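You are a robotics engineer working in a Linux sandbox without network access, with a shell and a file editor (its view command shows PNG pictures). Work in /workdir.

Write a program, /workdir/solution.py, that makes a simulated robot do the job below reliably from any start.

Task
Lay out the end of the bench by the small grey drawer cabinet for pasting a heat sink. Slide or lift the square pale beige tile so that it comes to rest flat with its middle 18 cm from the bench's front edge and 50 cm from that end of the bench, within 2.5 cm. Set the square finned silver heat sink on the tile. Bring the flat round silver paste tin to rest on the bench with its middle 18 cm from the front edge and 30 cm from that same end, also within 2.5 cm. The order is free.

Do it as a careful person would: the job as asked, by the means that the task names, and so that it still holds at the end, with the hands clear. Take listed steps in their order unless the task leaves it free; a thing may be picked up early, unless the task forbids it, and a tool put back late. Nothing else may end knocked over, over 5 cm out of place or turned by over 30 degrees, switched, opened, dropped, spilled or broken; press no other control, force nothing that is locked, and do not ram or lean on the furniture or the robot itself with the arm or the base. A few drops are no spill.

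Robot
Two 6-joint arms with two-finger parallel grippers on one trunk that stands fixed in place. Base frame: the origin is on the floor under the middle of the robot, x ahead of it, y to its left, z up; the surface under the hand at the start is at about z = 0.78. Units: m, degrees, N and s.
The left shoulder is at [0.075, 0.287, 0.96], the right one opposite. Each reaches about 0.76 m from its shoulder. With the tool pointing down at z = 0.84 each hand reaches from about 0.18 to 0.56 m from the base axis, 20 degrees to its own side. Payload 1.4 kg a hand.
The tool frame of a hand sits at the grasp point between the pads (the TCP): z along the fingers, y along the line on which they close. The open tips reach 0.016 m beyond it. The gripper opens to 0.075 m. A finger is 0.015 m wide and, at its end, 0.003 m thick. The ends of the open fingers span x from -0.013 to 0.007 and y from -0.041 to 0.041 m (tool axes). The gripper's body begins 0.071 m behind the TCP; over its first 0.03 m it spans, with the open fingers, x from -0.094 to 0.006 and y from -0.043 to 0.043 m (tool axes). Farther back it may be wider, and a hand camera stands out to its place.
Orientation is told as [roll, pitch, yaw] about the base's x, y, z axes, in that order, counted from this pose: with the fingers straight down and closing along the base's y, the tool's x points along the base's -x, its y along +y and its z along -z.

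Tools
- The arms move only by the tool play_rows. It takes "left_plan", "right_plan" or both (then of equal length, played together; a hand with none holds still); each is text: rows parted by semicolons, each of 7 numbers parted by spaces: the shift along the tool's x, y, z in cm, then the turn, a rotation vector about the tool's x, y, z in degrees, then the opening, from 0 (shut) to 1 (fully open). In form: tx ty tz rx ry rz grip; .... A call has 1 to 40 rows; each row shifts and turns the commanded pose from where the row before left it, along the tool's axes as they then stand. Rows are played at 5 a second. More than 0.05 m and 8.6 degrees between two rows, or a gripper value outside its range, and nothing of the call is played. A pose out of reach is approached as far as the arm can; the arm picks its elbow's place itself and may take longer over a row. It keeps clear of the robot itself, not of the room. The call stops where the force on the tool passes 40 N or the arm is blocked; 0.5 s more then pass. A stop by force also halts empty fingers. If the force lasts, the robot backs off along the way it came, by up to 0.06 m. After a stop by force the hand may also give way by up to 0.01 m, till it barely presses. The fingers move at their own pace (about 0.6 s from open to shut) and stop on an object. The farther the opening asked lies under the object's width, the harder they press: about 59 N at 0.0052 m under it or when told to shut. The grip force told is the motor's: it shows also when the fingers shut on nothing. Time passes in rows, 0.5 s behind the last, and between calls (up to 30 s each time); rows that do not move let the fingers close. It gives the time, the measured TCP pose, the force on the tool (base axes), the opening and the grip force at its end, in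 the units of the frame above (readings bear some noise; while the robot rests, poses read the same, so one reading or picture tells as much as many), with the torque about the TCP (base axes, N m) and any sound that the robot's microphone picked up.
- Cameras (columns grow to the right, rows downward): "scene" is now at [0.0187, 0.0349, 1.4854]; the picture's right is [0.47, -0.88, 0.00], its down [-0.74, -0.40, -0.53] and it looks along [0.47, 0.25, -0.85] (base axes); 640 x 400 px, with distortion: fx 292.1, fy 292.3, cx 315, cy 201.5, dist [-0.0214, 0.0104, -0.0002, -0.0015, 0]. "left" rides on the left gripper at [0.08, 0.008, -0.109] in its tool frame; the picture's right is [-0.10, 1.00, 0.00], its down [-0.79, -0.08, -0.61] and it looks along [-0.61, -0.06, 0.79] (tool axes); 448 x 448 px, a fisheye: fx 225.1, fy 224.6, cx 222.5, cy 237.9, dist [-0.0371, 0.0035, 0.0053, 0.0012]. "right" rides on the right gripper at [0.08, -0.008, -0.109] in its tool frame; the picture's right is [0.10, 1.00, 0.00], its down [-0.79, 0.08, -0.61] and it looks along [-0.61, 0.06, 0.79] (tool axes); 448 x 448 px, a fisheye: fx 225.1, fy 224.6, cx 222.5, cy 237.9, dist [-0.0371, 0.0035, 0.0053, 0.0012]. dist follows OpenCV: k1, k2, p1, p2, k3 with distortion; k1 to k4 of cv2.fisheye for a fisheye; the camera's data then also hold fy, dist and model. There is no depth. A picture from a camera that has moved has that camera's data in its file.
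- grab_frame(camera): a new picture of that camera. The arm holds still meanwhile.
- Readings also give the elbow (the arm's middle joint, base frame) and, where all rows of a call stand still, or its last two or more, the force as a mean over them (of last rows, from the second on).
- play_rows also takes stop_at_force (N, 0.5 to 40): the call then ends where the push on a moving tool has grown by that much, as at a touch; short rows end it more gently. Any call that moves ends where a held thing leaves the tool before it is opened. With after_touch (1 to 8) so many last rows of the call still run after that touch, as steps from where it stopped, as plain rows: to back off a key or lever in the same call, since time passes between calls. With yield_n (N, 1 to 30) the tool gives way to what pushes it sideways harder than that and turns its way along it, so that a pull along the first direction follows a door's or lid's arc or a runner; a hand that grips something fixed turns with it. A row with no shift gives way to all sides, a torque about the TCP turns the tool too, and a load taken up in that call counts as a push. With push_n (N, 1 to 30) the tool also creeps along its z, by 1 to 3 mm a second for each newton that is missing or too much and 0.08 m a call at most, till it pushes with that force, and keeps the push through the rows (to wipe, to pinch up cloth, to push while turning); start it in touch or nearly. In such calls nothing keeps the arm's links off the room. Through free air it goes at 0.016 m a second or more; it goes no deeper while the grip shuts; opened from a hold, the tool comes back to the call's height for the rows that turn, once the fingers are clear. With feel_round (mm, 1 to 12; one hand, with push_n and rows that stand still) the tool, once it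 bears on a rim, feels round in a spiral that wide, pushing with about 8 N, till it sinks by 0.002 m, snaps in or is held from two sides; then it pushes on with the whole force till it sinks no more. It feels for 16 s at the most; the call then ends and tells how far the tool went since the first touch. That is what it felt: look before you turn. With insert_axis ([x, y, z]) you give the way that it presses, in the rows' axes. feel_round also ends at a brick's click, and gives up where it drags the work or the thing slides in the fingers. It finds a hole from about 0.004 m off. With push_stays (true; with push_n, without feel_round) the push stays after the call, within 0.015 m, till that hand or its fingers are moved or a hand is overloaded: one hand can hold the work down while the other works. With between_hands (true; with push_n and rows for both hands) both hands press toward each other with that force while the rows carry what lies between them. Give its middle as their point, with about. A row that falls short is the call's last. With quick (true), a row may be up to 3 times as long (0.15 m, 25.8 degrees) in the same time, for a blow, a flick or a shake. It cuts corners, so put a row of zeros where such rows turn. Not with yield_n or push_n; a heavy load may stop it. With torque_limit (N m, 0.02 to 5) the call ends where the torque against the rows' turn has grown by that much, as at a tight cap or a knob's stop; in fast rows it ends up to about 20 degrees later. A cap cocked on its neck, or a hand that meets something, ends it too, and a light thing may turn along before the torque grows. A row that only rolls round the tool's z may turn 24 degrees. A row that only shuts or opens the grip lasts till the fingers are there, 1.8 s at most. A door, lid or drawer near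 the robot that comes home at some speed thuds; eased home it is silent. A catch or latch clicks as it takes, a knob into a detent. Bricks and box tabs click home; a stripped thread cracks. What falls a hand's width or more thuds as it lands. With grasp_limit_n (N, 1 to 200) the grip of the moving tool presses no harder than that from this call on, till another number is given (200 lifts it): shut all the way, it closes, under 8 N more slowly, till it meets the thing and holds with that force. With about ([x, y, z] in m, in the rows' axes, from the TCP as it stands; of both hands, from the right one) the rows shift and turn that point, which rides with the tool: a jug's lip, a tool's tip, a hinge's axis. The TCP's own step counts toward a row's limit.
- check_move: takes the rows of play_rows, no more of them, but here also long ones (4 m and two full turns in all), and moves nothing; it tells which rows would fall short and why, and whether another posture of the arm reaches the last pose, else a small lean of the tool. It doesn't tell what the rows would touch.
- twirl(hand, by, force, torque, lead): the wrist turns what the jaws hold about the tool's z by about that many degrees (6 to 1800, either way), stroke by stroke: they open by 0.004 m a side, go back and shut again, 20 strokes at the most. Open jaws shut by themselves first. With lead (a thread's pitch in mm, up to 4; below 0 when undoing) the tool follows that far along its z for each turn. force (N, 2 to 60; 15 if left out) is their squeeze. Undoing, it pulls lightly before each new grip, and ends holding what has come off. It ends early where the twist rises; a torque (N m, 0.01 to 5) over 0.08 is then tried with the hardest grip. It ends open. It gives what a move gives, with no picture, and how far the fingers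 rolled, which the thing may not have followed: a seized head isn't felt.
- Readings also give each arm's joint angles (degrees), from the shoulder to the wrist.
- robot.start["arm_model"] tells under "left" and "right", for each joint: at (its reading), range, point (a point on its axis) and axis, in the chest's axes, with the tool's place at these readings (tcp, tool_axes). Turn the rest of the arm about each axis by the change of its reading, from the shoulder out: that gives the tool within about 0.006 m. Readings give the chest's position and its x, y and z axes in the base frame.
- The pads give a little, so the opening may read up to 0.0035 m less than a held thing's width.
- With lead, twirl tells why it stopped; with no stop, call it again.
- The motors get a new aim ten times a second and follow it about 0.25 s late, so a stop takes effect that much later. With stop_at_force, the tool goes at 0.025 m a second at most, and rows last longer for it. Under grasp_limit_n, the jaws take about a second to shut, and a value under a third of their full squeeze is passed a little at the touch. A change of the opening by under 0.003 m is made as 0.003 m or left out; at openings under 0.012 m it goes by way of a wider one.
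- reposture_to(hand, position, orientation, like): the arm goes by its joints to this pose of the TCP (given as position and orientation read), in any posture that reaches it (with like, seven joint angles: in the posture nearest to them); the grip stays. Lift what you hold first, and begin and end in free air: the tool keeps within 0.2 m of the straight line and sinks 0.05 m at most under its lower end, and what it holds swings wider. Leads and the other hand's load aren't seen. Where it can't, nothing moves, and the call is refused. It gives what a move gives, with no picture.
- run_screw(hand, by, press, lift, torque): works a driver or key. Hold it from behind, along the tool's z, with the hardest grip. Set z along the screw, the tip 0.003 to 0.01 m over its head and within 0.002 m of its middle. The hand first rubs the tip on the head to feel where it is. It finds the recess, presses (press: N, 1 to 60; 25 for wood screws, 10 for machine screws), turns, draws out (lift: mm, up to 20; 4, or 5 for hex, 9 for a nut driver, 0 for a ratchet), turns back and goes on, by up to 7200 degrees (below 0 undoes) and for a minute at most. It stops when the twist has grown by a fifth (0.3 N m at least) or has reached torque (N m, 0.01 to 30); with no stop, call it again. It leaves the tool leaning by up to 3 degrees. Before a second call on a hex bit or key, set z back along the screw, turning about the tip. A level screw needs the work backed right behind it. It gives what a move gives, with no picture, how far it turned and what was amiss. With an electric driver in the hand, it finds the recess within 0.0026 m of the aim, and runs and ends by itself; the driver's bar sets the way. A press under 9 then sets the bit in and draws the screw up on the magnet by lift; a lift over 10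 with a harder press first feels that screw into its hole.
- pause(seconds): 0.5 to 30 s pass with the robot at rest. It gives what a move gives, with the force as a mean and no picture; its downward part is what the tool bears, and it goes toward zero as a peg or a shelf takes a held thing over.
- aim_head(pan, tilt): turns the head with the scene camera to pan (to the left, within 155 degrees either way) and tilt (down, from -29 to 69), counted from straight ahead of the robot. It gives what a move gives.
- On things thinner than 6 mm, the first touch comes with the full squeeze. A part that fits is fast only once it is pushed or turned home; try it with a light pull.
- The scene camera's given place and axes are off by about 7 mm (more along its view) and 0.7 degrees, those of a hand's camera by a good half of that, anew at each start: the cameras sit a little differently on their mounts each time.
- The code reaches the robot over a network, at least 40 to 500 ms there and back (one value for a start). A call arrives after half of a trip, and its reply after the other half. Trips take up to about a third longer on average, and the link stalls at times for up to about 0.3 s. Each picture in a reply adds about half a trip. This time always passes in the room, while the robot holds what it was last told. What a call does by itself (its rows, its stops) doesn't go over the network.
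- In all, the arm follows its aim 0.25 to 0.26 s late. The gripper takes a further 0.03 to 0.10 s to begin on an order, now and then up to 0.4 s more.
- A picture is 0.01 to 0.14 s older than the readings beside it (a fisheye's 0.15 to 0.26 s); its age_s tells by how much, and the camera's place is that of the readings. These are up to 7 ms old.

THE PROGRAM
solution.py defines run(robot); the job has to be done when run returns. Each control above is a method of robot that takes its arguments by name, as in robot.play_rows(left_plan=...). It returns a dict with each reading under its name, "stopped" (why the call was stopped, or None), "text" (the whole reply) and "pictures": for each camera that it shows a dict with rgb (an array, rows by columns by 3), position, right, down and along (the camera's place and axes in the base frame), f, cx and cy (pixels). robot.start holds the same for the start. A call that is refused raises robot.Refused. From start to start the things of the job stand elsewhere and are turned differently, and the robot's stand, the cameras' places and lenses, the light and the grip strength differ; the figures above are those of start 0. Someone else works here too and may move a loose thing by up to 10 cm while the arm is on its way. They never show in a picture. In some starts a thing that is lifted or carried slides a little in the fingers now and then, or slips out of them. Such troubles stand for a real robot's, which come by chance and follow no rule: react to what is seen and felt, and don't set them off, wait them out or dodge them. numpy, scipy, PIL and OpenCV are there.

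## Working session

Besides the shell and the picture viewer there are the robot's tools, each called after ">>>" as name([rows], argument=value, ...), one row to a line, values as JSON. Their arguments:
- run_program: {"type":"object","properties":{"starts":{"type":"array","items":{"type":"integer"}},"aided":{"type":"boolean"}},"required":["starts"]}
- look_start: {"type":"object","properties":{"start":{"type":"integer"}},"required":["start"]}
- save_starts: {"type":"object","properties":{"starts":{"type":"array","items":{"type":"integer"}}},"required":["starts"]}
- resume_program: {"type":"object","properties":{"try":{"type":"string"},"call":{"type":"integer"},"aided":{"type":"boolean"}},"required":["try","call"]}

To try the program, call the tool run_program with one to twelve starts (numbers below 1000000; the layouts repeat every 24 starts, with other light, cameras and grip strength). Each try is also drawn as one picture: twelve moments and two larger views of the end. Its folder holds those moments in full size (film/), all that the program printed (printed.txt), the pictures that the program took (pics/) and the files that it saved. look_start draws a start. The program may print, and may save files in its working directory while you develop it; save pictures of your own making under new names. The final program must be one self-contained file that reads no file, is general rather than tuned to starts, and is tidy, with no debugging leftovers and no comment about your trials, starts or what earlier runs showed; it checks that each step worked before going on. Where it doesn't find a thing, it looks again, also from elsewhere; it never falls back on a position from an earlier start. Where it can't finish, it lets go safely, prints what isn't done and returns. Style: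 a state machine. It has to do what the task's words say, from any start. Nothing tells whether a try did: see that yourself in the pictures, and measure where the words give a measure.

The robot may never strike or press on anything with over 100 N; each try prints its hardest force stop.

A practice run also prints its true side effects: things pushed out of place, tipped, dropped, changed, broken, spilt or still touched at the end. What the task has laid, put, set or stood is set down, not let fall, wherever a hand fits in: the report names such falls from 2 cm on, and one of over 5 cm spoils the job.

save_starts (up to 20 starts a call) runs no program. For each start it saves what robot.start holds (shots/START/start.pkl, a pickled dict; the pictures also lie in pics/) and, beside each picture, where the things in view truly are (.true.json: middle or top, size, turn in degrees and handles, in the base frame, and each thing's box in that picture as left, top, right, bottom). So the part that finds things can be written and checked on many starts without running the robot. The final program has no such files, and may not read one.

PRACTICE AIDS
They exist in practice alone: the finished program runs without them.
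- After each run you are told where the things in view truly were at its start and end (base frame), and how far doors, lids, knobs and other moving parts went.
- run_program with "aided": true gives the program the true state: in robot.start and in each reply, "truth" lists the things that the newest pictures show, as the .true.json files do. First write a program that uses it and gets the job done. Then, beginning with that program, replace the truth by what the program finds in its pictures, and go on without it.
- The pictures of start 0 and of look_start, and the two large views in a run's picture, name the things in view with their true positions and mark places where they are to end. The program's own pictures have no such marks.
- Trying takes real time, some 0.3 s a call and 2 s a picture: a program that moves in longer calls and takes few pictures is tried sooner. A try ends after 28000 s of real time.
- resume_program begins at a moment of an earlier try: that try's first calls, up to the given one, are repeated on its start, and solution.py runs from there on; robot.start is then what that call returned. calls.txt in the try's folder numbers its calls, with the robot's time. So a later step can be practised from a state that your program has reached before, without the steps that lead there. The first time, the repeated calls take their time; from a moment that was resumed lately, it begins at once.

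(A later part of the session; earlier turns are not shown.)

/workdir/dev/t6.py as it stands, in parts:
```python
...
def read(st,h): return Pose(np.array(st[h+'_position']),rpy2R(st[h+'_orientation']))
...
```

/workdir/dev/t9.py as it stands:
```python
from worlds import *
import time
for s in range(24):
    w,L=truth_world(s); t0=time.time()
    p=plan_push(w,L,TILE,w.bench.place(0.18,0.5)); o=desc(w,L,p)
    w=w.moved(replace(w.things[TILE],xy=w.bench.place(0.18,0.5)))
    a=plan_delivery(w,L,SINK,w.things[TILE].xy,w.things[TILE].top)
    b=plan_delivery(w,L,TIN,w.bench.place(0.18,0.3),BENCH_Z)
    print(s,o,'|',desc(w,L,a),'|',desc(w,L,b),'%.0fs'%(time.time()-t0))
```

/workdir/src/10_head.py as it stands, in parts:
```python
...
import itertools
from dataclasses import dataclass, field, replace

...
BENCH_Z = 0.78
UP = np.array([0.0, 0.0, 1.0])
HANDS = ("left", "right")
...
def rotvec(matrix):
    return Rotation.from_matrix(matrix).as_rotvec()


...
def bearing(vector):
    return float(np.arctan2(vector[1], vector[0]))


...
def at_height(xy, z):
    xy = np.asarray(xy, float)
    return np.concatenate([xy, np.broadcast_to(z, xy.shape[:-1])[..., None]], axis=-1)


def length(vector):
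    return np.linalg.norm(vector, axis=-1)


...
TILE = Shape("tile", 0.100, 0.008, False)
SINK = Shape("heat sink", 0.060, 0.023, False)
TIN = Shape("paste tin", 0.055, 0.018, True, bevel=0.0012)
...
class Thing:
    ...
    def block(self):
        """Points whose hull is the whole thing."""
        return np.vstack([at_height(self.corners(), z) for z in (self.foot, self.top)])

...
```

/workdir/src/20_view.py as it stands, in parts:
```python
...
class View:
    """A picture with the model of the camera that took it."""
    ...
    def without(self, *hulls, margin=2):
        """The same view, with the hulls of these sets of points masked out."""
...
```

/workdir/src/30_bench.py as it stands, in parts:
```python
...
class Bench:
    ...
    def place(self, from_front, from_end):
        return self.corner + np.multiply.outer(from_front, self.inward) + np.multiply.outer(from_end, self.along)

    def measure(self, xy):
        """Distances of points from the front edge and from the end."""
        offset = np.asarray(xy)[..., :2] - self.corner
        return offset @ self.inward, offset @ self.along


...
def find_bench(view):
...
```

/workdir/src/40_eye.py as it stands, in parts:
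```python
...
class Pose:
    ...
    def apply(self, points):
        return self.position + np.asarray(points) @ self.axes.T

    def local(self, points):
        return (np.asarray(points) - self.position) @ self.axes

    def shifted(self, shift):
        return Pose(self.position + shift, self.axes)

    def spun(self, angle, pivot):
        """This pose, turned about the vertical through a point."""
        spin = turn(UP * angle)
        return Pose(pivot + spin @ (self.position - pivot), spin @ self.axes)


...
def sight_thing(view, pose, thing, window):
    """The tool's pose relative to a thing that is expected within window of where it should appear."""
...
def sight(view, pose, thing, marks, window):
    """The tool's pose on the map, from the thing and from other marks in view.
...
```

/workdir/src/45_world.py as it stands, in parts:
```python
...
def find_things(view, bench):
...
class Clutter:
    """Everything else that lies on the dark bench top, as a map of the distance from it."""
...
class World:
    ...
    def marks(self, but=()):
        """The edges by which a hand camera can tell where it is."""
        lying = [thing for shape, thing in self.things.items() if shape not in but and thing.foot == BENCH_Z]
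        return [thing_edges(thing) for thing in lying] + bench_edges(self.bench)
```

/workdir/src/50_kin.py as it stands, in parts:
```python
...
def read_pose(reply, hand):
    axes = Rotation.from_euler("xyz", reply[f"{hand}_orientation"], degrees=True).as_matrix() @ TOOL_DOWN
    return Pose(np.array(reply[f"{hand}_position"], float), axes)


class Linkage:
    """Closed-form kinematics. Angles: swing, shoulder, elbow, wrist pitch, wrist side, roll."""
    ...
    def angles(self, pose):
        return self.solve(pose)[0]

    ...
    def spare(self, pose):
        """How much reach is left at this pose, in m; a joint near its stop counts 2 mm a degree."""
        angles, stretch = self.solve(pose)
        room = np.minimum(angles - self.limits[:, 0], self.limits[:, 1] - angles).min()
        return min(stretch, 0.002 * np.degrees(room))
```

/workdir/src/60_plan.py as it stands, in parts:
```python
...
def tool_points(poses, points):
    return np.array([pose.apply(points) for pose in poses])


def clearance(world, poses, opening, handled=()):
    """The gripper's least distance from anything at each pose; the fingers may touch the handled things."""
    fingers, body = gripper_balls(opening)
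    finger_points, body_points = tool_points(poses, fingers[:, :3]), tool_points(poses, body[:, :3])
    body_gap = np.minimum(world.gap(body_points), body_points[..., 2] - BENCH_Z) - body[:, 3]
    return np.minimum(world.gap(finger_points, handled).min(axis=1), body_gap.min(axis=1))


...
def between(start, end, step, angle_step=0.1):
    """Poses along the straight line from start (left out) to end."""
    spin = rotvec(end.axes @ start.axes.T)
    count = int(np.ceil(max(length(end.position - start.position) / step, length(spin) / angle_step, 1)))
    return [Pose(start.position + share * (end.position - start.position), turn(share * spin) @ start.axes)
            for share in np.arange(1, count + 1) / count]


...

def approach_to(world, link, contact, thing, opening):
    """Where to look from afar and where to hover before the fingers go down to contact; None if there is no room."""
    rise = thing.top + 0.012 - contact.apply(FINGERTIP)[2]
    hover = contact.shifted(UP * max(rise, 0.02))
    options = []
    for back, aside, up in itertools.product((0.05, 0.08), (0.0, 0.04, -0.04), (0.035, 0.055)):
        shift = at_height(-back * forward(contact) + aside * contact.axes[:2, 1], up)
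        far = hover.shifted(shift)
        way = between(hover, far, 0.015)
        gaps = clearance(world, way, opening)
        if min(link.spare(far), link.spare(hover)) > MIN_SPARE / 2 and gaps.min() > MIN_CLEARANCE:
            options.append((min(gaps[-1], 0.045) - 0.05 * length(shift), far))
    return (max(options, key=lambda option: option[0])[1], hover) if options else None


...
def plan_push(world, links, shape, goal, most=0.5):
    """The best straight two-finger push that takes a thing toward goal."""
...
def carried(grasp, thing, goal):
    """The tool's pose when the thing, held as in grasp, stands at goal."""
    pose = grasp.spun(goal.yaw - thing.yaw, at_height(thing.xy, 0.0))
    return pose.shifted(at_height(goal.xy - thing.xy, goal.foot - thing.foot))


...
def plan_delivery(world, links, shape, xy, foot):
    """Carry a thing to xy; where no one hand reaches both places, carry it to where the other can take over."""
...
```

```bash
cd /workdir/dev; time python3 t9.py; nproc; python3 -c "
import pickle
st,log=pickle.load(open('/workdir/runs/007_start24/log.pkl','rb'))
print(log[0][1]['text']); print({k:v for k,v in log[0][1].items() if k not in ('text','pictures','truth')})
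print(st.keys())
print([ (t,r['text']) for t,r in log if r.get('stopped')])
"
```

```text
0 Push tile right yaw 84 tilt 32 lean 0 clr 39 sp 42 ->[0.18, 0.5] | Carry heat sink left yaw -62 tilt 44 lean 0 clr 19 sp 103 ->[0.18, 0.5] h13 | NONE 0s
1 Push tile right yaw 113 tilt 8 lean 0 clr 53 sp 80 ->[0.18, 0.5] | Carry heat sink right yaw 32 tilt 30 lean 0 clr 41 sp 49 ->[0.18, 0.5] h13 | Carry paste tin left yaw -110 tilt 10 lean 0 clr 20 sp 42 ->[0.18, 0.3] h13 1s
2 Push tile right yaw 109 tilt 16 lean 0 clr 70 sp 28 ->[0.18, 0.5] | Carry heat sink left yaw -26 tilt 40 lean 0 clr 28 sp 132 ->[0.18, 0.5] h13 | Carry paste tin left yaw -50 tilt 30 lean 0 clr 22 sp 57 ->[0.18, 0.3] h13 0s
3 Push tile right yaw 113 tilt 8 lean 0 clr 78 sp 33 ->[0.18, 0.5] | Carry heat sink left yaw -25 tilt 35 lean -0 clr 40 sp 88 ->[0.18, 0.5] h13 | Carry paste tin left yaw -110 tilt 10 lean 0 clr 41 sp 54 ->[0.18, 0.3] h13 1s
4 Push tile right yaw 86 tilt 16 lean 0 clr 54 sp 26 ->[0.18, 0.5] | Carry heat sink left yaw 1 tilt 40 lean 0 clr 28 sp 133 ->[0.18, 0.5] h13 | Carry paste tin left yaw -100 tilt 20 lean 0 clr 25 sp 47 ->[0.18, 0.3] h13 0s
5 Push tile right yaw 110 tilt 16 lean 0 clr 70 sp 40 ->[0.18, 0.5] | Carry heat sink left yaw 20 tilt 35 lean 0 clr 26 sp 115 ->[0.18, 0.5] h13 | Carry paste tin left yaw -100 tilt 10 lean 0 clr 25 sp 75 ->[0.18, 0.3] h13 1s
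6 Push tile right yaw 131 tilt -0 lean 0 clr 81 sp 93 ->[0.18, 0.5] | Carry heat sink left yaw -8 tilt 40 lean 0 clr 28 sp 107 ->[0.18, 0.5] h13 | Carry paste tin left yaw -50 tilt 30 lean 0 clr 26 sp 62 ->[0.18, 0.3] h13 1s
7 Push tile right yaw 93 tilt 24 lean 0 clr 52 sp 39 ->[0.18, 0.5] | Carry heat sink left yaw -25 tilt 44 lean 0 clr 19 sp 92 ->[0.18, 0.5] h13 | Carry paste tin left yaw -50 tilt 30 lean 0 clr 24 sp 76 ->[0.18, 0.3] h13 1s
8 Push tile right yaw 122 tilt 8 lean 0 clr 82 sp 60 ->[0.18, 0.5] | Carry heat sink left yaw 6 tilt 35 lean 0 clr 29 sp 103 ->[0.08, 0.32] h13 | Carry paste tin left yaw -40 tilt 35 lean 0 clr 40 sp 45 ->[0.18, 0.3] h13 1s
9 Push tile right yaw 120 tilt 8 lean 0 clr 82 sp 76 ->[0.18, 0.5] | Carry heat sink left yaw -35 tilt 44 lean 0 clr 19 sp 115 ->[0.18, 0.5] h13 | Carry paste tin left yaw 20 tilt 44 lean 0 clr 19 sp 56 ->[0.18, 0.3] h13 0s
10 Push tile right yaw 106 tilt 32 lean -0 clr 39 sp 40 ->[0.18, 0.5] | Carry heat sink left yaw -84 tilt 44 lean 0 clr 19 sp 69 ->[0.18, 0.5] h13 | Carry paste tin left yaw -70 tilt 30 lean 0 clr 38 sp 41 ->[0.18, 0.3] h13 0s
11 Push tile right yaw 103 tilt 8 lean 0 clr 82 sp 40 ->[0.18, 0.5] | Carry heat sink left yaw -20 tilt 40 lean 0 clr 28 sp 89 ->[0.18, 0.5] h13 | Carry paste tin left yaw -0 tilt 35 lean 0 clr 22 sp 141 ->[0.18, 0.3] h13 0s
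12 Push tile right yaw 120 tilt 8 lean 0 clr 77 sp 88 ->[0.18, 0.5] | Carry heat sink right yaw 8 tilt 35 lean 0 clr 40 sp 48 ->[0.18, 0.5] h13 | Carry paste tin left yaw -90 tilt 20 lean 0 clr 44 sp 46 ->[0.18, 0.3] h13 1s
13 Push tile right yaw 109 tilt 24 lean 0 clr 55 sp 44 ->[0.18, 0.5] | Carry heat sink left yaw -14 tilt 44 lean 0 clr 19 sp 98 ->[0.18, 0.5] h13 | Carry paste tin left yaw -100 tilt 30 lean -0 clr 21 sp 59 ->[0.18, 0.3] h13 1s
14 Push tile right yaw 110 tilt 16 lean 0 clr 70 sp 41 ->[0.18, 0.5] | Carry heat sink left yaw -86 tilt 40 lean 0 clr 28 sp 69 ->[0.18, 0.5] h13 | Carry paste tin left yaw -60 tilt 20 lean 0 clr 49 sp 44 ->[0.18, 0.3] h13 1s
15 Push tile right yaw 130 tilt 8 lean 0 clr 82 sp 76 ->[0.18, 0.5] | Carry heat sink left yaw 34 tilt 40 lean 0 clr 28 sp 121 ->[0.18, 0.5] h13 | Carry paste tin left yaw -110 tilt 20 lean 0 clr 49 sp 47 ->[0.18, 0.3] h13 1s
16 Push tile right yaw 102 tilt 8 lean -0 clr 82 sp 27 ->[0.18, 0.5] | Carry heat sink left yaw -12 tilt 44 lean 0 clr 19 sp 135 ->[0.18, 0.5] h13 | Carry paste tin right yaw 40 tilt 44 lean 0 clr 19 sp 41 ->[0.18, 0.3] h13 0s
17 Push tile right yaw 61 tilt 40 lean 0 clr 24 sp 33 ->[0.13, 0.47] | Carry heat sink left yaw 20 tilt 35 lean 0 clr 28 sp 101 ->[0.08, 0.32] h13 | Carry paste tin left yaw 20 tilt 40 lean 0 clr 22 sp 34 ->[0.18, 0.3] h13 1s
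18 Push tile right yaw 127 tilt 8 lean 0 clr 82 sp 76 ->[0.18, 0.5] | Carry heat sink left yaw 22 tilt 44 lean 0 clr 19 sp 134 ->[0.18, 0.5] h13 | Carry paste tin left yaw -0 tilt 30 lean 0 clr 25 sp 112 ->[0.18, 0.3] h13 0s
19 Push tile right yaw 105 tilt 24 lean 0 clr 55 sp 26 ->[0.18, 0.5] | Carry heat sink left yaw 6 tilt 44 lean 0 clr 19 sp 132 ->[0.18, 0.5] h13 | Carry paste tin left yaw -70 tilt 20 lean 0 clr 37 sp 45 ->[0.18, 0.3] h13 1s
20 Push tile right yaw 133 tilt 8 lean 0 clr 82 sp 81 ->[0.18, 0.5] | Carry heat sink left yaw -0 tilt 40 lean 0 clr 28 sp 106 ->[0.18, 0.5] h13 | Carry paste tin left yaw -60 tilt 30 lean 0 clr 22 sp 107 ->[0.18, 0.3] h13 1s
21 Push tile right yaw 91 tilt 32 lean 0 clr 38 sp 34 ->[0.18, 0.5] | Carry heat sink left yaw -85 tilt 44 lean 0 clr 19 sp 46 ->[0.18, 0.5] h13 | Carry paste tin left yaw 30 tilt 40 lean 0 clr 23 sp 58 ->[0.18, 0.3] h13 0s
22 Push tile right yaw 115 tilt 24 lean 0 clr 55 sp 43 ->[0.18, 0.5] | Carry heat sink left yaw -64 tilt 40 lean 0 clr 28 sp 100 ->[0.18, 0.5] h13 | Carry paste tin left yaw -110 tilt 20 lean 0 clr 40 sp 40 ->[0.18, 0.3] h13 1s
23 Push tile right yaw 102 tilt 24 lean 0 clr 55 sp 42 ->[0.18, 0.5] | Carry heat sink left yaw -0 tilt 44 lean 0 clr 19 sp 86 ->[0.18, 0.5] h13 | Carry paste tin left yaw 20 tilt 35 lean 0 clr 22 sp 59 ->[0.18, 0.3] h13 0s
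2
time: 2.6
left_position: [0.2205, 0.3805, 1.0168]
left_orientation: [-0.1, 0.3, 0.1]
left_wrist_force: [-1.8, -2.1, -3.2]
left_wrist_torque: [0.05, -0.01, 0.06]
left_opening: 0.075
left_grip_force: 0.1
left_joint angles: [-21.5, -10.6, 0.0, 105.8, 85.1, 90.0, -21.4]
left_elbow: [0.033, 0.2888, 1.219]
right_position: [0.3126, -0.1136, 0.9595]
right_orientation: [0.4, 0.1, 0.2]
right_wrist_force: [-1.0, 0.2, -0.3]
right_wrist_torque: [-0.03, -0.03, 0.01]
right_opening: 0.075
right_grip_force: 0.0
right_joint angles: [32.0, 17.1, 0.0, 89.5, 73.2, 89.6, 31.8]
right_elbow: [0.143, -0.248, 1.2121]
left joints allow a turn about the tool's z of: [70.0, -130.0]
chest position: [0.0001, -0.0001, 0.9601]
chest axes: [[1.0, 0.0, 0.0], [0.0, 1.0, 0.0], [0.0, 0.0, 1.0]]
head pan, tilt: [-6.7, 64.8]
{'stopped': None, 'time': 2.6, 'left_position': [0.2205, 0.3805, 1.0168], 'left_orientation': [-0.1, 0.3, 0.1], 'left_wrist_force': [-1.8, -2.1, -3.2], 'left_wrist_torque': [0.05, -0.01, 0.06], 'left_opening': 0.075, 'left_grip_force': 0.1, 'left_joint angles': [-21.5, -10.6, 0.0, 105.8, 85.1, 90.0, -21.4], 'left_elbow': [0.033, 0.2888, 1.219], 'right_position': [0.3126, -0.1136, 0.9595], 'right_orientation': [0.4, 0.1, 0.2], 'right_wrist_force': [-1.0, 0.2, -0.3], 'right_wrist_torque': [-0.03, -0.03, 0.01], 'right_opening': 0.075, 'right_grip_force': 0.0, 'right_joint angles': [32.0, 17.1, 0.0, 89.5, 73.2, 89.6, 31.8], 'right_elbow': [0.143, -0.248, 1.2121], "left joints allow a turn about the tool's z of": [70.0, -130.0], 'chest position': [0.0001, -0.0001, 0.9601], 'chest axes': [[1.0, 0.0, 0.0], [0.0, 1.0, 0.0], [0.0, 0.0, 1.0]], 'head pan, tilt': [-6.7, 64.8]}
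dict_keys(['stopped', 'text', 'time', 'left_position', 'left_orientation', 'left_wrist_force', 'left_wrist_torque', 'left_opening', 'left_grip_force', 'left_joint angles', 'left_elbow', 'right_position', 'right_orientation', 'right_wrist_force', 'right_wrist_torque', 'right_opening', 'right_grip_force', 'right_joint angles', 'right_elbow', 'chest position', 'chest axes', 'head pan, tilt', 'truth', 'pictures', 'arm_model'])
[('', "time: 26.5\nleft_position: [0.5333, 0.1456, 0.8831]\nleft_orientation: [4.0, -26.7, -9.0]\nleft_wrist_force: [0.0, -1.0, 0.2]\nleft_wrist_torque: [0.05, 0.06, 0.1]\nleft_opening: 0.075\nleft_grip_force: 0.0\nleft_joint angles: [20.2, 38.8, 0.0, 75.9, 39.6, 99.0, 10.1]\nleft_elbow: [0.234, 0.2361, 1.166]\nright_position: [0.2188, -0.3997, 1.0194]\nright_orientation: [-0.6, -0.1, -0.3]\nright_wrist_force: [-0.3, 0.7, 0.0]\nright_wrist_torque: [-0.02, -0.04, 0.01]\nright_opening: 0.075\nright_grip_force: 0.0\nright_joint angles: [-25.8, -9.7, 0.0, 104.5, 84.9, 90.5, -25.6]\nright_elbow: [0.0381, -0.289, 1.2202]\nleft joints allow a turn about the tool's z of: [130.0, -110.0]\nchest position: [0.0001, -0.0001, 0.9601]\nchest axes: [[1.0, -0.0001, 0.0001], [0.0001, 1.0, 0.0], [-0.0001, 0.0, 1.0]]\nhead pan, tilt: [5.0, 60.1]\nstops so far: 1, the hardest at 41 N\nstopped in row 3 (left hand): the force on the tool passed its limit at 41 N (the readings are from after the stop); the commanded pose is now the measured one")]
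real	0m12.848s
user	0m13.008s
sys	0m0.028s
```

```bash
cd /workdir; cat > src/70_arm.py <<'EOF'


# ---------------------------------------------------------------- moving an arm

JOINT_PLAY = np.radians([0.2, 0.55, 0.42, 0.32, 0.27, 0.25])
MOST_SAG = np.radians([1.5, 2.0, 2.5, 4.0, 4.0, 2.0])
PARKING = {"left": (0.22, 0.38, 1.02), "right": (0.22, -0.40, 1.02)}
BRISK, SLOW = 0.025, 0.007
ROWS_PER_CALL = 40


class Trouble(Exception):
    """A step didn't go as it should."""


class Arm:
    """An arm with its gripper and camera. Poses are those on the head camera's map.

    shift and twist take the motors' readings to the map; they are learnt from the hand camera.
    lead and sag take the wanted joint angles to a command that makes up for friction and load.
    """

    def __init__(self, robot, hand):
        self.robot, self.hand = robot, hand
        self.link = Linkage(robot.start, hand)
        self.eye = Eye()
        self.shift, self.twist = np.zeros(3), np.eye(3)
        self.lead, self.sag = np.zeros(6), np.zeros(6)
        self.note(robot.start)
        self.command = self.read
        self.grip = min(self.opening / FULL_OPENING, 1.0)
        self.parked = False

    def note(self, reply):
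        self.read = read_pose(reply, self.hand)
        self.opening = reply[f"{self.hand}_opening"]

    @property
    def pose(self):
        return Pose(self.read.position + self.shift, self.twist @ self.read.axes)

    def correct(self, pose):
        """Take this as the pose in which the tool truly is."""
        self.shift, self.twist = pose.position - self.read.position, pose.axes @ self.read.axes.T

    def joints_for(self, pose):
        return self.link.angles(Pose(pose.position - self.shift, self.twist.T @ pose.axes))

    def look(self):
        picture = self.robot.grab_frame(camera=self.hand)["pictures"][self.hand]
        return self.eye.view(picture, self.read, self.opening)

    def play(self, commands, **options):
        """Command these poses, a row each."""
        for first in range(0, len(commands), ROWS_PER_CALL):
            rows, last = [], self.command
            for pose in commands[first:first + ROWS_PER_CALL]:
                row = [*100 * last.local(pose.position), *np.degrees(rotvec(last.axes.T @ pose.axes)), self.grip]
                rows.append(" ".join(f"{value:.4f}" for value in row))
                last = pose
            try:
                reply = self.robot.play_rows(**{f"{self.hand}_plan": "; ".join(rows)}, **options)
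            except self.robot.Refused as refusal:
                raise Trouble(f"the move was refused: {refusal}") from refusal
            self.note(reply)
            self.command, self.parked = last, False
            if reply["stopped"]:
                self.command, self.lead, self.sag = self.read, np.zeros(6), np.zeros(6)
                raise Trouble(reply["stopped"])

    def follow(self, path, learn=True):
        """Take the joints through these sets of angles; with learn, what they fall short by is made up next time."""
        joints, commands = self.link.angles(self.read), [self.command]
        for goal in path:
            self.lead = np.clip(self.lead + 6 * (goal - joints), -JOINT_PLAY, JOINT_PLAY)
            commands += between(commands[-1], self.link.pose(goal + self.lead - self.sag), 0.045, 0.14)
            joints = goal
        self.play(commands[1:] + commands[-1:])
        if learn:
            self.sag = np.clip(self.sag + 0.8 * (self.link.angles(self.read) - joints), -MOST_SAG, MOST_SAG)

    def move(self, *poses, step=SLOW, learn=True):
        """Move the tool through these poses in straight lines."""
        stations = [self.pose, *poses]
        way = [pose for a, b in zip(stations, stations[1:]) for pose in between(a, b, step, 4 * step)]
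        self.follow([self.joints_for(pose) for pose in way], learn)

    def miss(self, pose):
        return length(self.pose.position - pose.position)

    def reach(self, pose, tolerance=0.0015, step=SLOW):
        """Move to a pose in free air and make good what is missing."""
        for _ in range(3):
            self.move(pose, step=step)
            if self.miss(pose) < tolerance:
                break

    def relax(self):
        """Stop leaning on whatever the tool touches."""
        self.lead, self.sag = np.zeros(6), np.zeros(6)
        self.play(between(self.command, self.read, 0.01, 0.05))

    def set_opening(self, opening, **options):
        self.grip = opening / FULL_OPENING
        self.play([self.command] * 4, **options)

    def way_home(self, world, low):
        """Joint angles from a pose over the bench to the parking place, by the way with the most room."""
        home = self.link.angles(Pose(np.array(PARKING[self.hand]), TOOL_DOWN))
        back = self.link.base[:2] - low.position[:2]
        options = []
        for rise, retreat in itertools.product((0.0, 0.04, 0.08), (0.0, 0.06, 0.12)):
            via = low.shifted(at_height(retreat * back / length(back), rise))
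            if (rise or retreat) and (world is None or self.link.spare(via) < MIN_SPARE):
                continue
            path = [self.joints_for(pose) for pose in [low, *between(low, via, BRISK)]]
            path += list(np.linspace(path[-1], home, int(np.abs(home - path[-1]).max() / 0.07) + 2)[1:])
            if world is None:
                return path
            poses = [self.link.pose(angles).shifted(self.shift) for angles in path]
            gaps = np.minimum(clearance(world, poses, FULL_OPENING), tool_points(poses, FINGERTIP)[:, 2] - BENCH_Z)
            wanted = np.minimum(gaps[0] + 0.3 * length(tool_points(poses, np.zeros(3)) - low.position), 0.07)
            options.append((min((gaps - wanted).min(), 0.0) - 0.02 * (rise + retreat), path))
        return max(options, key=lambda option: option[0])[1]

    def park(self, world):
        if not self.parked:
            self.follow(self.way_home(world, self.pose)[1:])
            if self.opening < FULL_OPENING - 0.002:
                self.set_opening(FULL_OPENING)
            self.parked = True

    def come_to(self, world, pose):
        """Go from the parking place to a pose over the bench."""
        self.twist = np.eye(3)
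        self.shift = self.shift / 2
        self.follow(self.way_home(world, pose)[::-1])
EOF
cat > src/80_job.py <<'EOF'


# ---------------------------------------------------------------- the job

GOALS = {TILE: (0.18, 0.50), TIN: (0.18, 0.30)}
HEAD_POSES = ((5, 60), (25, 60), (-15, 55), (5, 45), (5, 68))
GRIP_FORCE = 30
MOST_STEPS = 24


class State(Enum):
    SURVEY = "survey"
    CHOOSE = "choose"
    APPROACH = "approach"
    PUSH = "push"
    GRASP = "grasp"
    CARRY = "carry"
    SET_DOWN = "set_down"
    WITHDRAW = "withdraw"
    FINISHED = "finished"


def level_fix(fitted, pose, thing):
    """Read a fit against a thing as news of the thing's place; of the tool it only tells height and tilt."""
    twist = rotvec(fitted.axes @ pose.axes.T)[2]
    shift = (pose.position - fitted.position) * [1, 1, 0]
    middle = Pose(at_height(thing.xy, 0.0), np.eye(3)).spun(-twist, fitted.position).shifted(shift)
    return fitted.spun(-twist, fitted.position).shifted(shift), replace(thing, xy=middle.position[:2], yaw=thing.yaw - twist)


class Job:
    def __init__(self, robot):
        self.robot = robot
        self.arms = {hand: Arm(robot, hand) for hand in HANDS}
        self.links = {hand: arm.link for hand, arm in self.arms.items()}
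        self.world = None
        self.step = None
        self.steps = 0
        self.doubted = None
        self.held = None

    @property
    def arm(self):
        return self.arms[self.step.hand]

    def run(self):
        state = State.SURVEY
        while state != State.FINISHED:
            try:
                state = getattr(self, state.value)()
            except Trouble as trouble:
                print(f"{state.value}: {trouble}")
                state = State.WITHDRAW

    def survey(self):
        for arm in self.arms.values():
            arm.park(self.world)
        self.robot.aim_head(pan=5, tilt=60)
        view = View(self.robot.grab_frame(camera="scene")["pictures"]["scene"])
        bench = find_bench(view)
        things = find_things(view, bench)
        self.world = World(bench, things, Clutter(view, bench, things))
        return State.CHOOSE if len(things) == 3 else State.FINISHED

    def goal(self, shape):
        return self.world.things[TILE].xy if shape == SINK else self.world.bench.place(*GOALS[shape])

    def choose(self):
        world = self.world
        off = {shape: length(thing.xy - self.goal(shape)) for shape, thing in world.things.items()}
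        print({shape.name: round(value * 1000) for shape, value in off.items()})
        self.steps += 1
        if self.steps > 7:
            return State.FINISHED
        self.step = None
        if off[TILE] > 0.01:
            self.step = plan_push(world, self.links, TILE, self.goal(TILE))
        elif off[TIN] > 0.01:
            self.step = (plan_delivery(world, self.links, TIN, self.goal(TIN), BENCH_Z)
                         or plan_push(world, self.links, TIN, self.goal(TIN), 0.06))
        elif off[SINK] > 0.01:
            self.step = plan_delivery(world, self.links, SINK, self.goal(SINK), world.things[TILE].top)
        return State.APPROACH if self.step else State.FINISHED

    def sight_step(self, window):
        """Correct the arm's pose by the thing that it is about to touch; gives by how much."""
        arm, thing = self.arm, self.step.thing
        seen = sight(arm.look(), arm.pose, thing, self.world.marks([thing.shape]), window)
        if seen is None:
            raise Trouble(f"the {thing.shape.name} isn't where it was")
        pose, borne_out = seen
        trusted = self.doubted and self.doubted.shape == thing.shape and length(self.doubted.xy - thing.xy) < 0.005
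        if not (borne_out or trusted):
            self.doubted = thing
            raise Trouble(f"the {thing.shape.name} seems to have been moved")
        change = arm.miss(pose)
        arm.correct(pose)
        return change

    def approach(self):
        arm, step = self.arm, self.step
        arm.come_to(self.world, step.far)
        self.sight_step(0.05)
        arm.grip = step.opening / FULL_OPENING
        arm.reach(step.hover, 0.003, step=0.012)
        for _ in range(3):
            if self.sight_step(0.02) < 0.002 and arm.miss(step.hover) < 0.003:
                break
            arm.reach(step.hover)
        arm.move(step.contact)
        if arm.miss(step.contact) > 0.006:
            raise Trouble("the fingers met something on the way down")
        return State.PUSH if isinstance(step, Push) else State.GRASP

    def track(self, thing, window):
        """Where the thing is now, by the hand camera."""
        arm = self.arm
        fitted = sight_thing(arm.look(), arm.pose, thing, window)
        if fitted is None:
            raise Trouble(f"lost sight of the {thing.shape.name}")
        pose, thing = level_fix(fitted, arm.pose, thing)
        arm.correct(pose)
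        self.world = self.world.moved(thing)
        return thing

    def push(self):
        arm, step = self.arm, self.step
        thing = self.track(step.thing, 0.02)
        way = (step.goal - step.thing.xy) / length(step.goal - step.thing.xy)
        aside = np.array([-way[1], way[0]])
        stuck = 0
        while (left := (step.goal - thing.xy) @ way) > 0.003:
            stride = min(left, 0.025)
            steer = np.clip((step.goal - thing.xy) @ aside * stride / max(left - 0.02, stride), -0.3 * stride, 0.3 * stride)
            start = arm.pose.position[:2]
            arm.move(Pose(at_height(start + stride * way + steer * aside, step.contact.position[2]), step.contact.axes))
            moved = self.track(replace(thing, xy=thing.xy + arm.pose.position[:2] - start), 0.025)
            stuck = stuck + 1 if (moved.xy - thing.xy) @ way < 0.2 * stride else 0
            thing = moved
            if stuck > 3:
                raise Trouble(f"the {thing.shape.name} doesn't follow the fingers")
        arm.relax()
        arm.move(arm.pose.shifted(at_height(-0.008 * way, 0.002)))
        return State.WITHDRAW

    def grasp(self):
        arm, step = self.arm, self.step
        self.sight_step(0.015)
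        if arm.miss(step.contact) > 0.002:
            arm.move(step.contact)
        arm.set_opening(0.0, grasp_limit_n=GRIP_FORCE)
        arm.play([arm.command] * 3)
        if abs(arm.opening - step.thing.shape.width + 0.001) > 0.004:
            raise Trouble(f"the fingers didn't close on the {step.thing.shape.name}")
        across = arm.pose.axes[:2, 1]
        thing = replace(step.thing, xy=step.thing.xy + across * ((arm.pose.position[:2] - step.thing.xy) @ across),
                        yaw=step.route[0].yaw)
        self.held = (arm.pose, thing)
        return State.CARRY

    def carry(self):
        arm, step = self.arm, self.step
        for station in step.route:
            grasp, thing = self.held
            arm.reach(carried(grasp, thing, station), 0.004, step=0.012)
            view = arm.look()
            fitted = sight_thing(view, grasp, thing, 0.02)
            if fitted:
                self.held = grasp, thing = (Pose(fitted.position, grasp.axes), thing) if False else self.held
            view = view.without(grasp.local(thing.block()), margin=4)
        return State.SET_DOWN

    def set_down(self):
        arm, (grasp, thing) = self.arm, self.held
        pose = carried(grasp, thing, self.step.goal)
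        for depth in (0.005, 0.010, 0.015, 0.02):
            arm.move(pose.shifted(-UP * depth), step=0.004, learn=False)
            if arm.pose.position[2] > pose.position[2] - depth + 0.004:
                break
        arm.relax()
        arm.set_opening(FULL_OPENING)
        self.held = None
        self.world = self.world.moved(self.step.goal)
        return State.WITHDRAW

    def withdraw(self):
        arm = self.arm
        if arm.grip == 0:
            arm.set_opening(FULL_OPENING)
        rise = BENCH_Z + 0.05 - arm.pose.apply(FINGERTIP)[2]
        if rise > 0:
            arm.move(arm.pose.shifted(UP * rise))
        return State.SURVEY


def run(robot):
    Job(robot).run()
EOF
sed -i 's/^from dataclasses import dataclass, field, replace/from dataclasses import dataclass, replace\nfrom enum import Enum/' src/10_head.py
cat > dev/debug.py <<'EOF'


# ======== development only
import pickle, traceback, time as _time
_N={'tile':'ceramic tile','sink':'spare heat sink','tin':'thermal paste tin'}
_LOG=[]; _VERB=VERBOSE
def _f(v,k=1e3): return '['+' '.join('%.1f'%(x*k) for x in v)+']'
def _ang(p):
    e=Rotation.from_matrix(p.axes@TOOL_DOWN).as_euler('yxz',degrees=True); return 'yaw %.0f tilt %.0f lean %.0f'%(e[2],-e[0],e[1])
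_OUT=[]
def _p(*a): _OUT.append(' '.join(str(x) for x in a))
_print=print
def print(*a): _p('##',*a); _print(*a)
class _Proxy:
    def __init__(s,r): s._r=r; s.start=r.start; s.Refused=r.Refused; s.job=None; s.n=0
    def __getattr__(s,name):
        fn=getattr(s._r,name)
        def call(**kw):
            res=fn(**kw); s.n+=1
            if name=='grab_frame':
                j=s.job; cam=kw['camera']; rec=dict(n=s.n,cam=cam,pic=res['pictures'][cam],truth=res.get('truth'))
                if cam in HANDS:
                    a=j.arms[cam]; rec.update(read=(a.read.position,a.read.axes),pose=(a.pose.position,a.pose.axes),opening=a.opening,seats=list(a.eye.seats))
                    if j.held: rec['held']=((j.held[0].position,j.held[0].axes),(j.held[1].shape.name,j.held[1].xy,j.held[1].yaw,j.held[1].foot))
                    if j.world: rec['bench']=(j.world.bench.corner,j.world.bench.inward,j.world.bench.along,j.world.bench.cabinet); rec['things']={t.shape.name:(t.xy,t.yaw,t.foot) for t in j.world.things.values()}
                _LOG.append(rec)
                T={t['name']:t for t in res.get('truth') or []}
                _p('   pic',len(_LOG)-1,cam,'call',s.n,' '.join('%s %s y%.0f t%.0f'%(k,_f(T[n]['centre']),T[n]['yaw'],T[n]['tilt']) for k,n in _N.items() if n in T))
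            elif res.get('stopped'): _p('   STOPPED',res['text'].splitlines()[-2:])
            if 'time' in res: s.t=res['time']; s.last=res
            return res
        return call
def _wrap(cls,name,after=None,before=None):
    fn=getattr(cls,name)
    def w(self,*a,**k):
        b=before(self,*a,**k) if before else None
        r=fn(self,*a,**k)
        if after: after(self,r,b,*a,**k)
        return r
    setattr(cls,name,w)
def _mv(self,r,b,*poses,**k):
    g=poses[-1]; _p('  move',self.hand,'t %.1f'%self.robot.t,'to',_f(g.position),'err',_f(self.pose.position-g.position),_f(rotvec(self.pose.axes@g.axes.T),57.3),'tipz %.1f'%((self.pose.apply(FINGERTIP)[2]-BENCH_Z)*1e3),'sag',_f(self.sag,57.3),'op %.1f'%(self.opening*1e3),'F',self.robot.last[self.hand+'_wrist_force'])
_wrap(Arm,'move',_mv)
_wrap(Arm,'correct',lambda s,r,b,p:_p('  correct by',_f(p.position-b.position),_f(rotvec(p.axes@b.axes.T),57.3),'shift',_f(s.shift),_f(rotvec(s.twist),57.3),'tipz %.1f'%((s.pose.apply(FINGERTIP)[2]-BENCH_Z)*1e3)),lambda s,p:s.pose)
def _ch(self,r,b):
    j=self.step; w=self.world
    if w: _p('  world',_f(w.bench.corner),'ang %.1f'%np.degrees(bearing(w.bench.inward)),_f(w.bench.cabinet),' '.join('%s %s uw%s y%.0f f%.0f m%.2f'%(t.shape.name,_f(t.xy),_f(w.bench.measure(t.xy)),np.degrees(t.yaw),(t.foot-BENCH_Z)*1e3,t.match) for t in w.things.values()))
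    if r==State.APPROACH:
        g=j.goal if isinstance(j,Push) else j.goal.xy
        _p('  plan',type(j).__name__,j.thing.shape.name,j.hand,_ang(j.contact),'->',_f(g),_f(w.bench.measure(g)))
_wrap(Job,'choose',_ch)
for _s in State:
    if hasattr(Job,_s.value): _wrap(Job,_s.value,None,lambda self,_s=_s:_p(_s.value.upper(),'t',getattr(self.robot,'t',0),'call',self.robot.n))
def run(robot):
    p=_Proxy(robot); job=Job(p); p.job=job
    try: job.run()
    except Exception: _p(traceback.format_exc()); _print(traceback.format_exc()[-600:])
    finally:
        open('debug.txt','w').write('\n'.join(_OUT)+'\n')
        st={k:v for k,v in robot.start.items()}
        pickle.dump((st,_LOG),open('log.pkl','wb'))
EOF
cat > build.sh <<'EOF'
#!/bin/sh
cd /workdir
if [ "$1" = final ]; then cat src/*.py > solution.py; else (cat src/*.py; sed 's/VERBOSE/0/' dev/debug.py) > solution.py; fi
python3 -c "compile(open('/workdir/solution.py').read(),'s','exec')"
EOF
chmod +x build.sh; ./build.sh
```

```text
(no output)
```

>>> run_program(starts=[27], aided=true)

```text
start 27: the program ran to its end; ended at 227 s after 144 calls; force stops 0; side effects: none; picture: runs/009_start27/film.png
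truly, at the start (base frame, m): ceramic tile middle [0.333, 0.068, 0.784], turned 138.0 degrees; repair bench middle [0.884, -1.01, 0.39], turned -180.0 degrees; spare heat sink middle [0.439, 0.304, 0.791], turned -25.0 degrees; thermal paste tin middle [0.454, 0.177, 0.789], turned -54.0 degrees; top left small parts cabinet drawer middle [0.605, 0.27, 1.028], slid to 0.0 (shut 0.0, open 0.125); second left small parts cabinet drawer middle [0.605, 0.27, 0.955], slid to 0.0 (shut 0.0, open 0.125); job card middle [0.575, -0.06, 0.78], turned -99.0 degrees; third left small parts cabinet drawer middle [0.605, 0.27, 0.882], slid to 0.0 (shut 0.0, open 0.125); grey block battery middle [0.555, -0.238, 0.803], turned -172.0 degrees; bottom left small parts cabinet drawer middle [0.605, 0.27, 0.809], slid to 0.0 (shut 0.0, open 0.125); button board middle [0.63, -0.17, 0.786], turned -163.0 degrees; top second small parts cabinet drawer middle [0.702, 0.27, 1.028], slid to 0.0 (shut 0.0, open 0.125); second second small parts cabinet drawer middle [0.702, 0.27, 0.955], slid to 0.0 (shut 0.0, open 0.125); purple block battery middle [0.618, -0.288, 0.803], turned 142.0 degrees; green block battery middle [0.655, -0.245, 0.803], turned -155.0 degrees; ink pad middle [0.69, -0.07, 0.785], turned -167.0 degrees
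truly, at the end (base frame, m): ceramic tile middle [0.418, -0.133, 0.784], turned 155.0 degrees; repair bench middle [0.884, -1.01, 0.39], turned -180.0 degrees; spare heat sink middle [0.439, 0.304, 0.791], turned -25.0 degrees; thermal paste tin middle [0.454, 0.177, 0.789], turned -54.0 degrees; top left small parts cabinet drawer middle [0.605, 0.27, 1.028], slid to 0.0 (shut 0.0, open 0.125); second left small parts cabinet drawer middle [0.605, 0.27, 0.955], slid to 0.0 (shut 0.0, open 0.125); third left small parts cabinet drawer middle [0.605, 0.27, 0.882], slid to 0.0 (shut 0.0, open 0.125); grey block battery middle [0.555, -0.238, 0.803], turned -172.0 degrees; spare capacitor middle [0.61, 0.231, 0.872], turned 171.0 degrees
truly, parts that move: top left small parts cabinet drawer slides from 0 (shut) to 125 (open) mm: 0 at the start, 0 to 0 on the way, 0 at the end; second left small parts cabinet drawer slides from 0 (shut) to 125 (open) mm: 0 at the start, 0 to 0 on the way, 0 at the end; third left small parts cabinet drawer slides from 0 (shut) to 125 (open) mm: 0 at the start, 0 to 0 on the way, 0 at the end; bottom left small parts cabinet drawer slides from 0 (shut) to 125 (open) mm: 0 at the start, 0 to 0 on the way, 0 at the end; top second small parts cabinet drawer slides from 0 (shut) to 125 (open) mm: 0 at the start, 0 to 0 on the way, 0 at the end; second second small parts cabinet drawer slides from 0 (shut) to 125 (open) mm: 0 at the start, 0 to 0 on the way, 0 at the end; third second small parts cabinet drawer slides from 0 (shut) to 125 (open) mm: 0 at the start, 0 to 0 on the way, 0 at the end; bottom second small parts cabinet drawer slides from 0 (shut) to 125 (open) mm: 0 at the start, 0 to 0 on the way, 0 at the end
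{'tile': 222, 'heat sink': 261, 'paste tin': 122}
approach: the fingers met something on the way down
{'tile': 222, 'heat sink': 261, 'paste tin': 122}
approach: the fingers met something on the way down
{'tile': 222, 'heat sink': 261, 'paste tin': 122}
approach: the fingers met something on the way down
{'tile': 222, 'heat sink': 261, 'paste tin': 122}
push: the tile doesn't follow the fingers
{'tile': 31, 'heat sink': 473, 'paste tin': 122}
{'tile': 1, 'heat sink': 445, 'paste tin': 122}
approach: the paste tin seems to have been moved
{'tile': 1, 'heat sink': 445, 'paste tin': 122}
approach: stopped in row 7 (left hand): the arm was blocked; the commanded pose is now the measured one
{'tile': 1, 'heat sink': 445, 'paste tin': 122}
```

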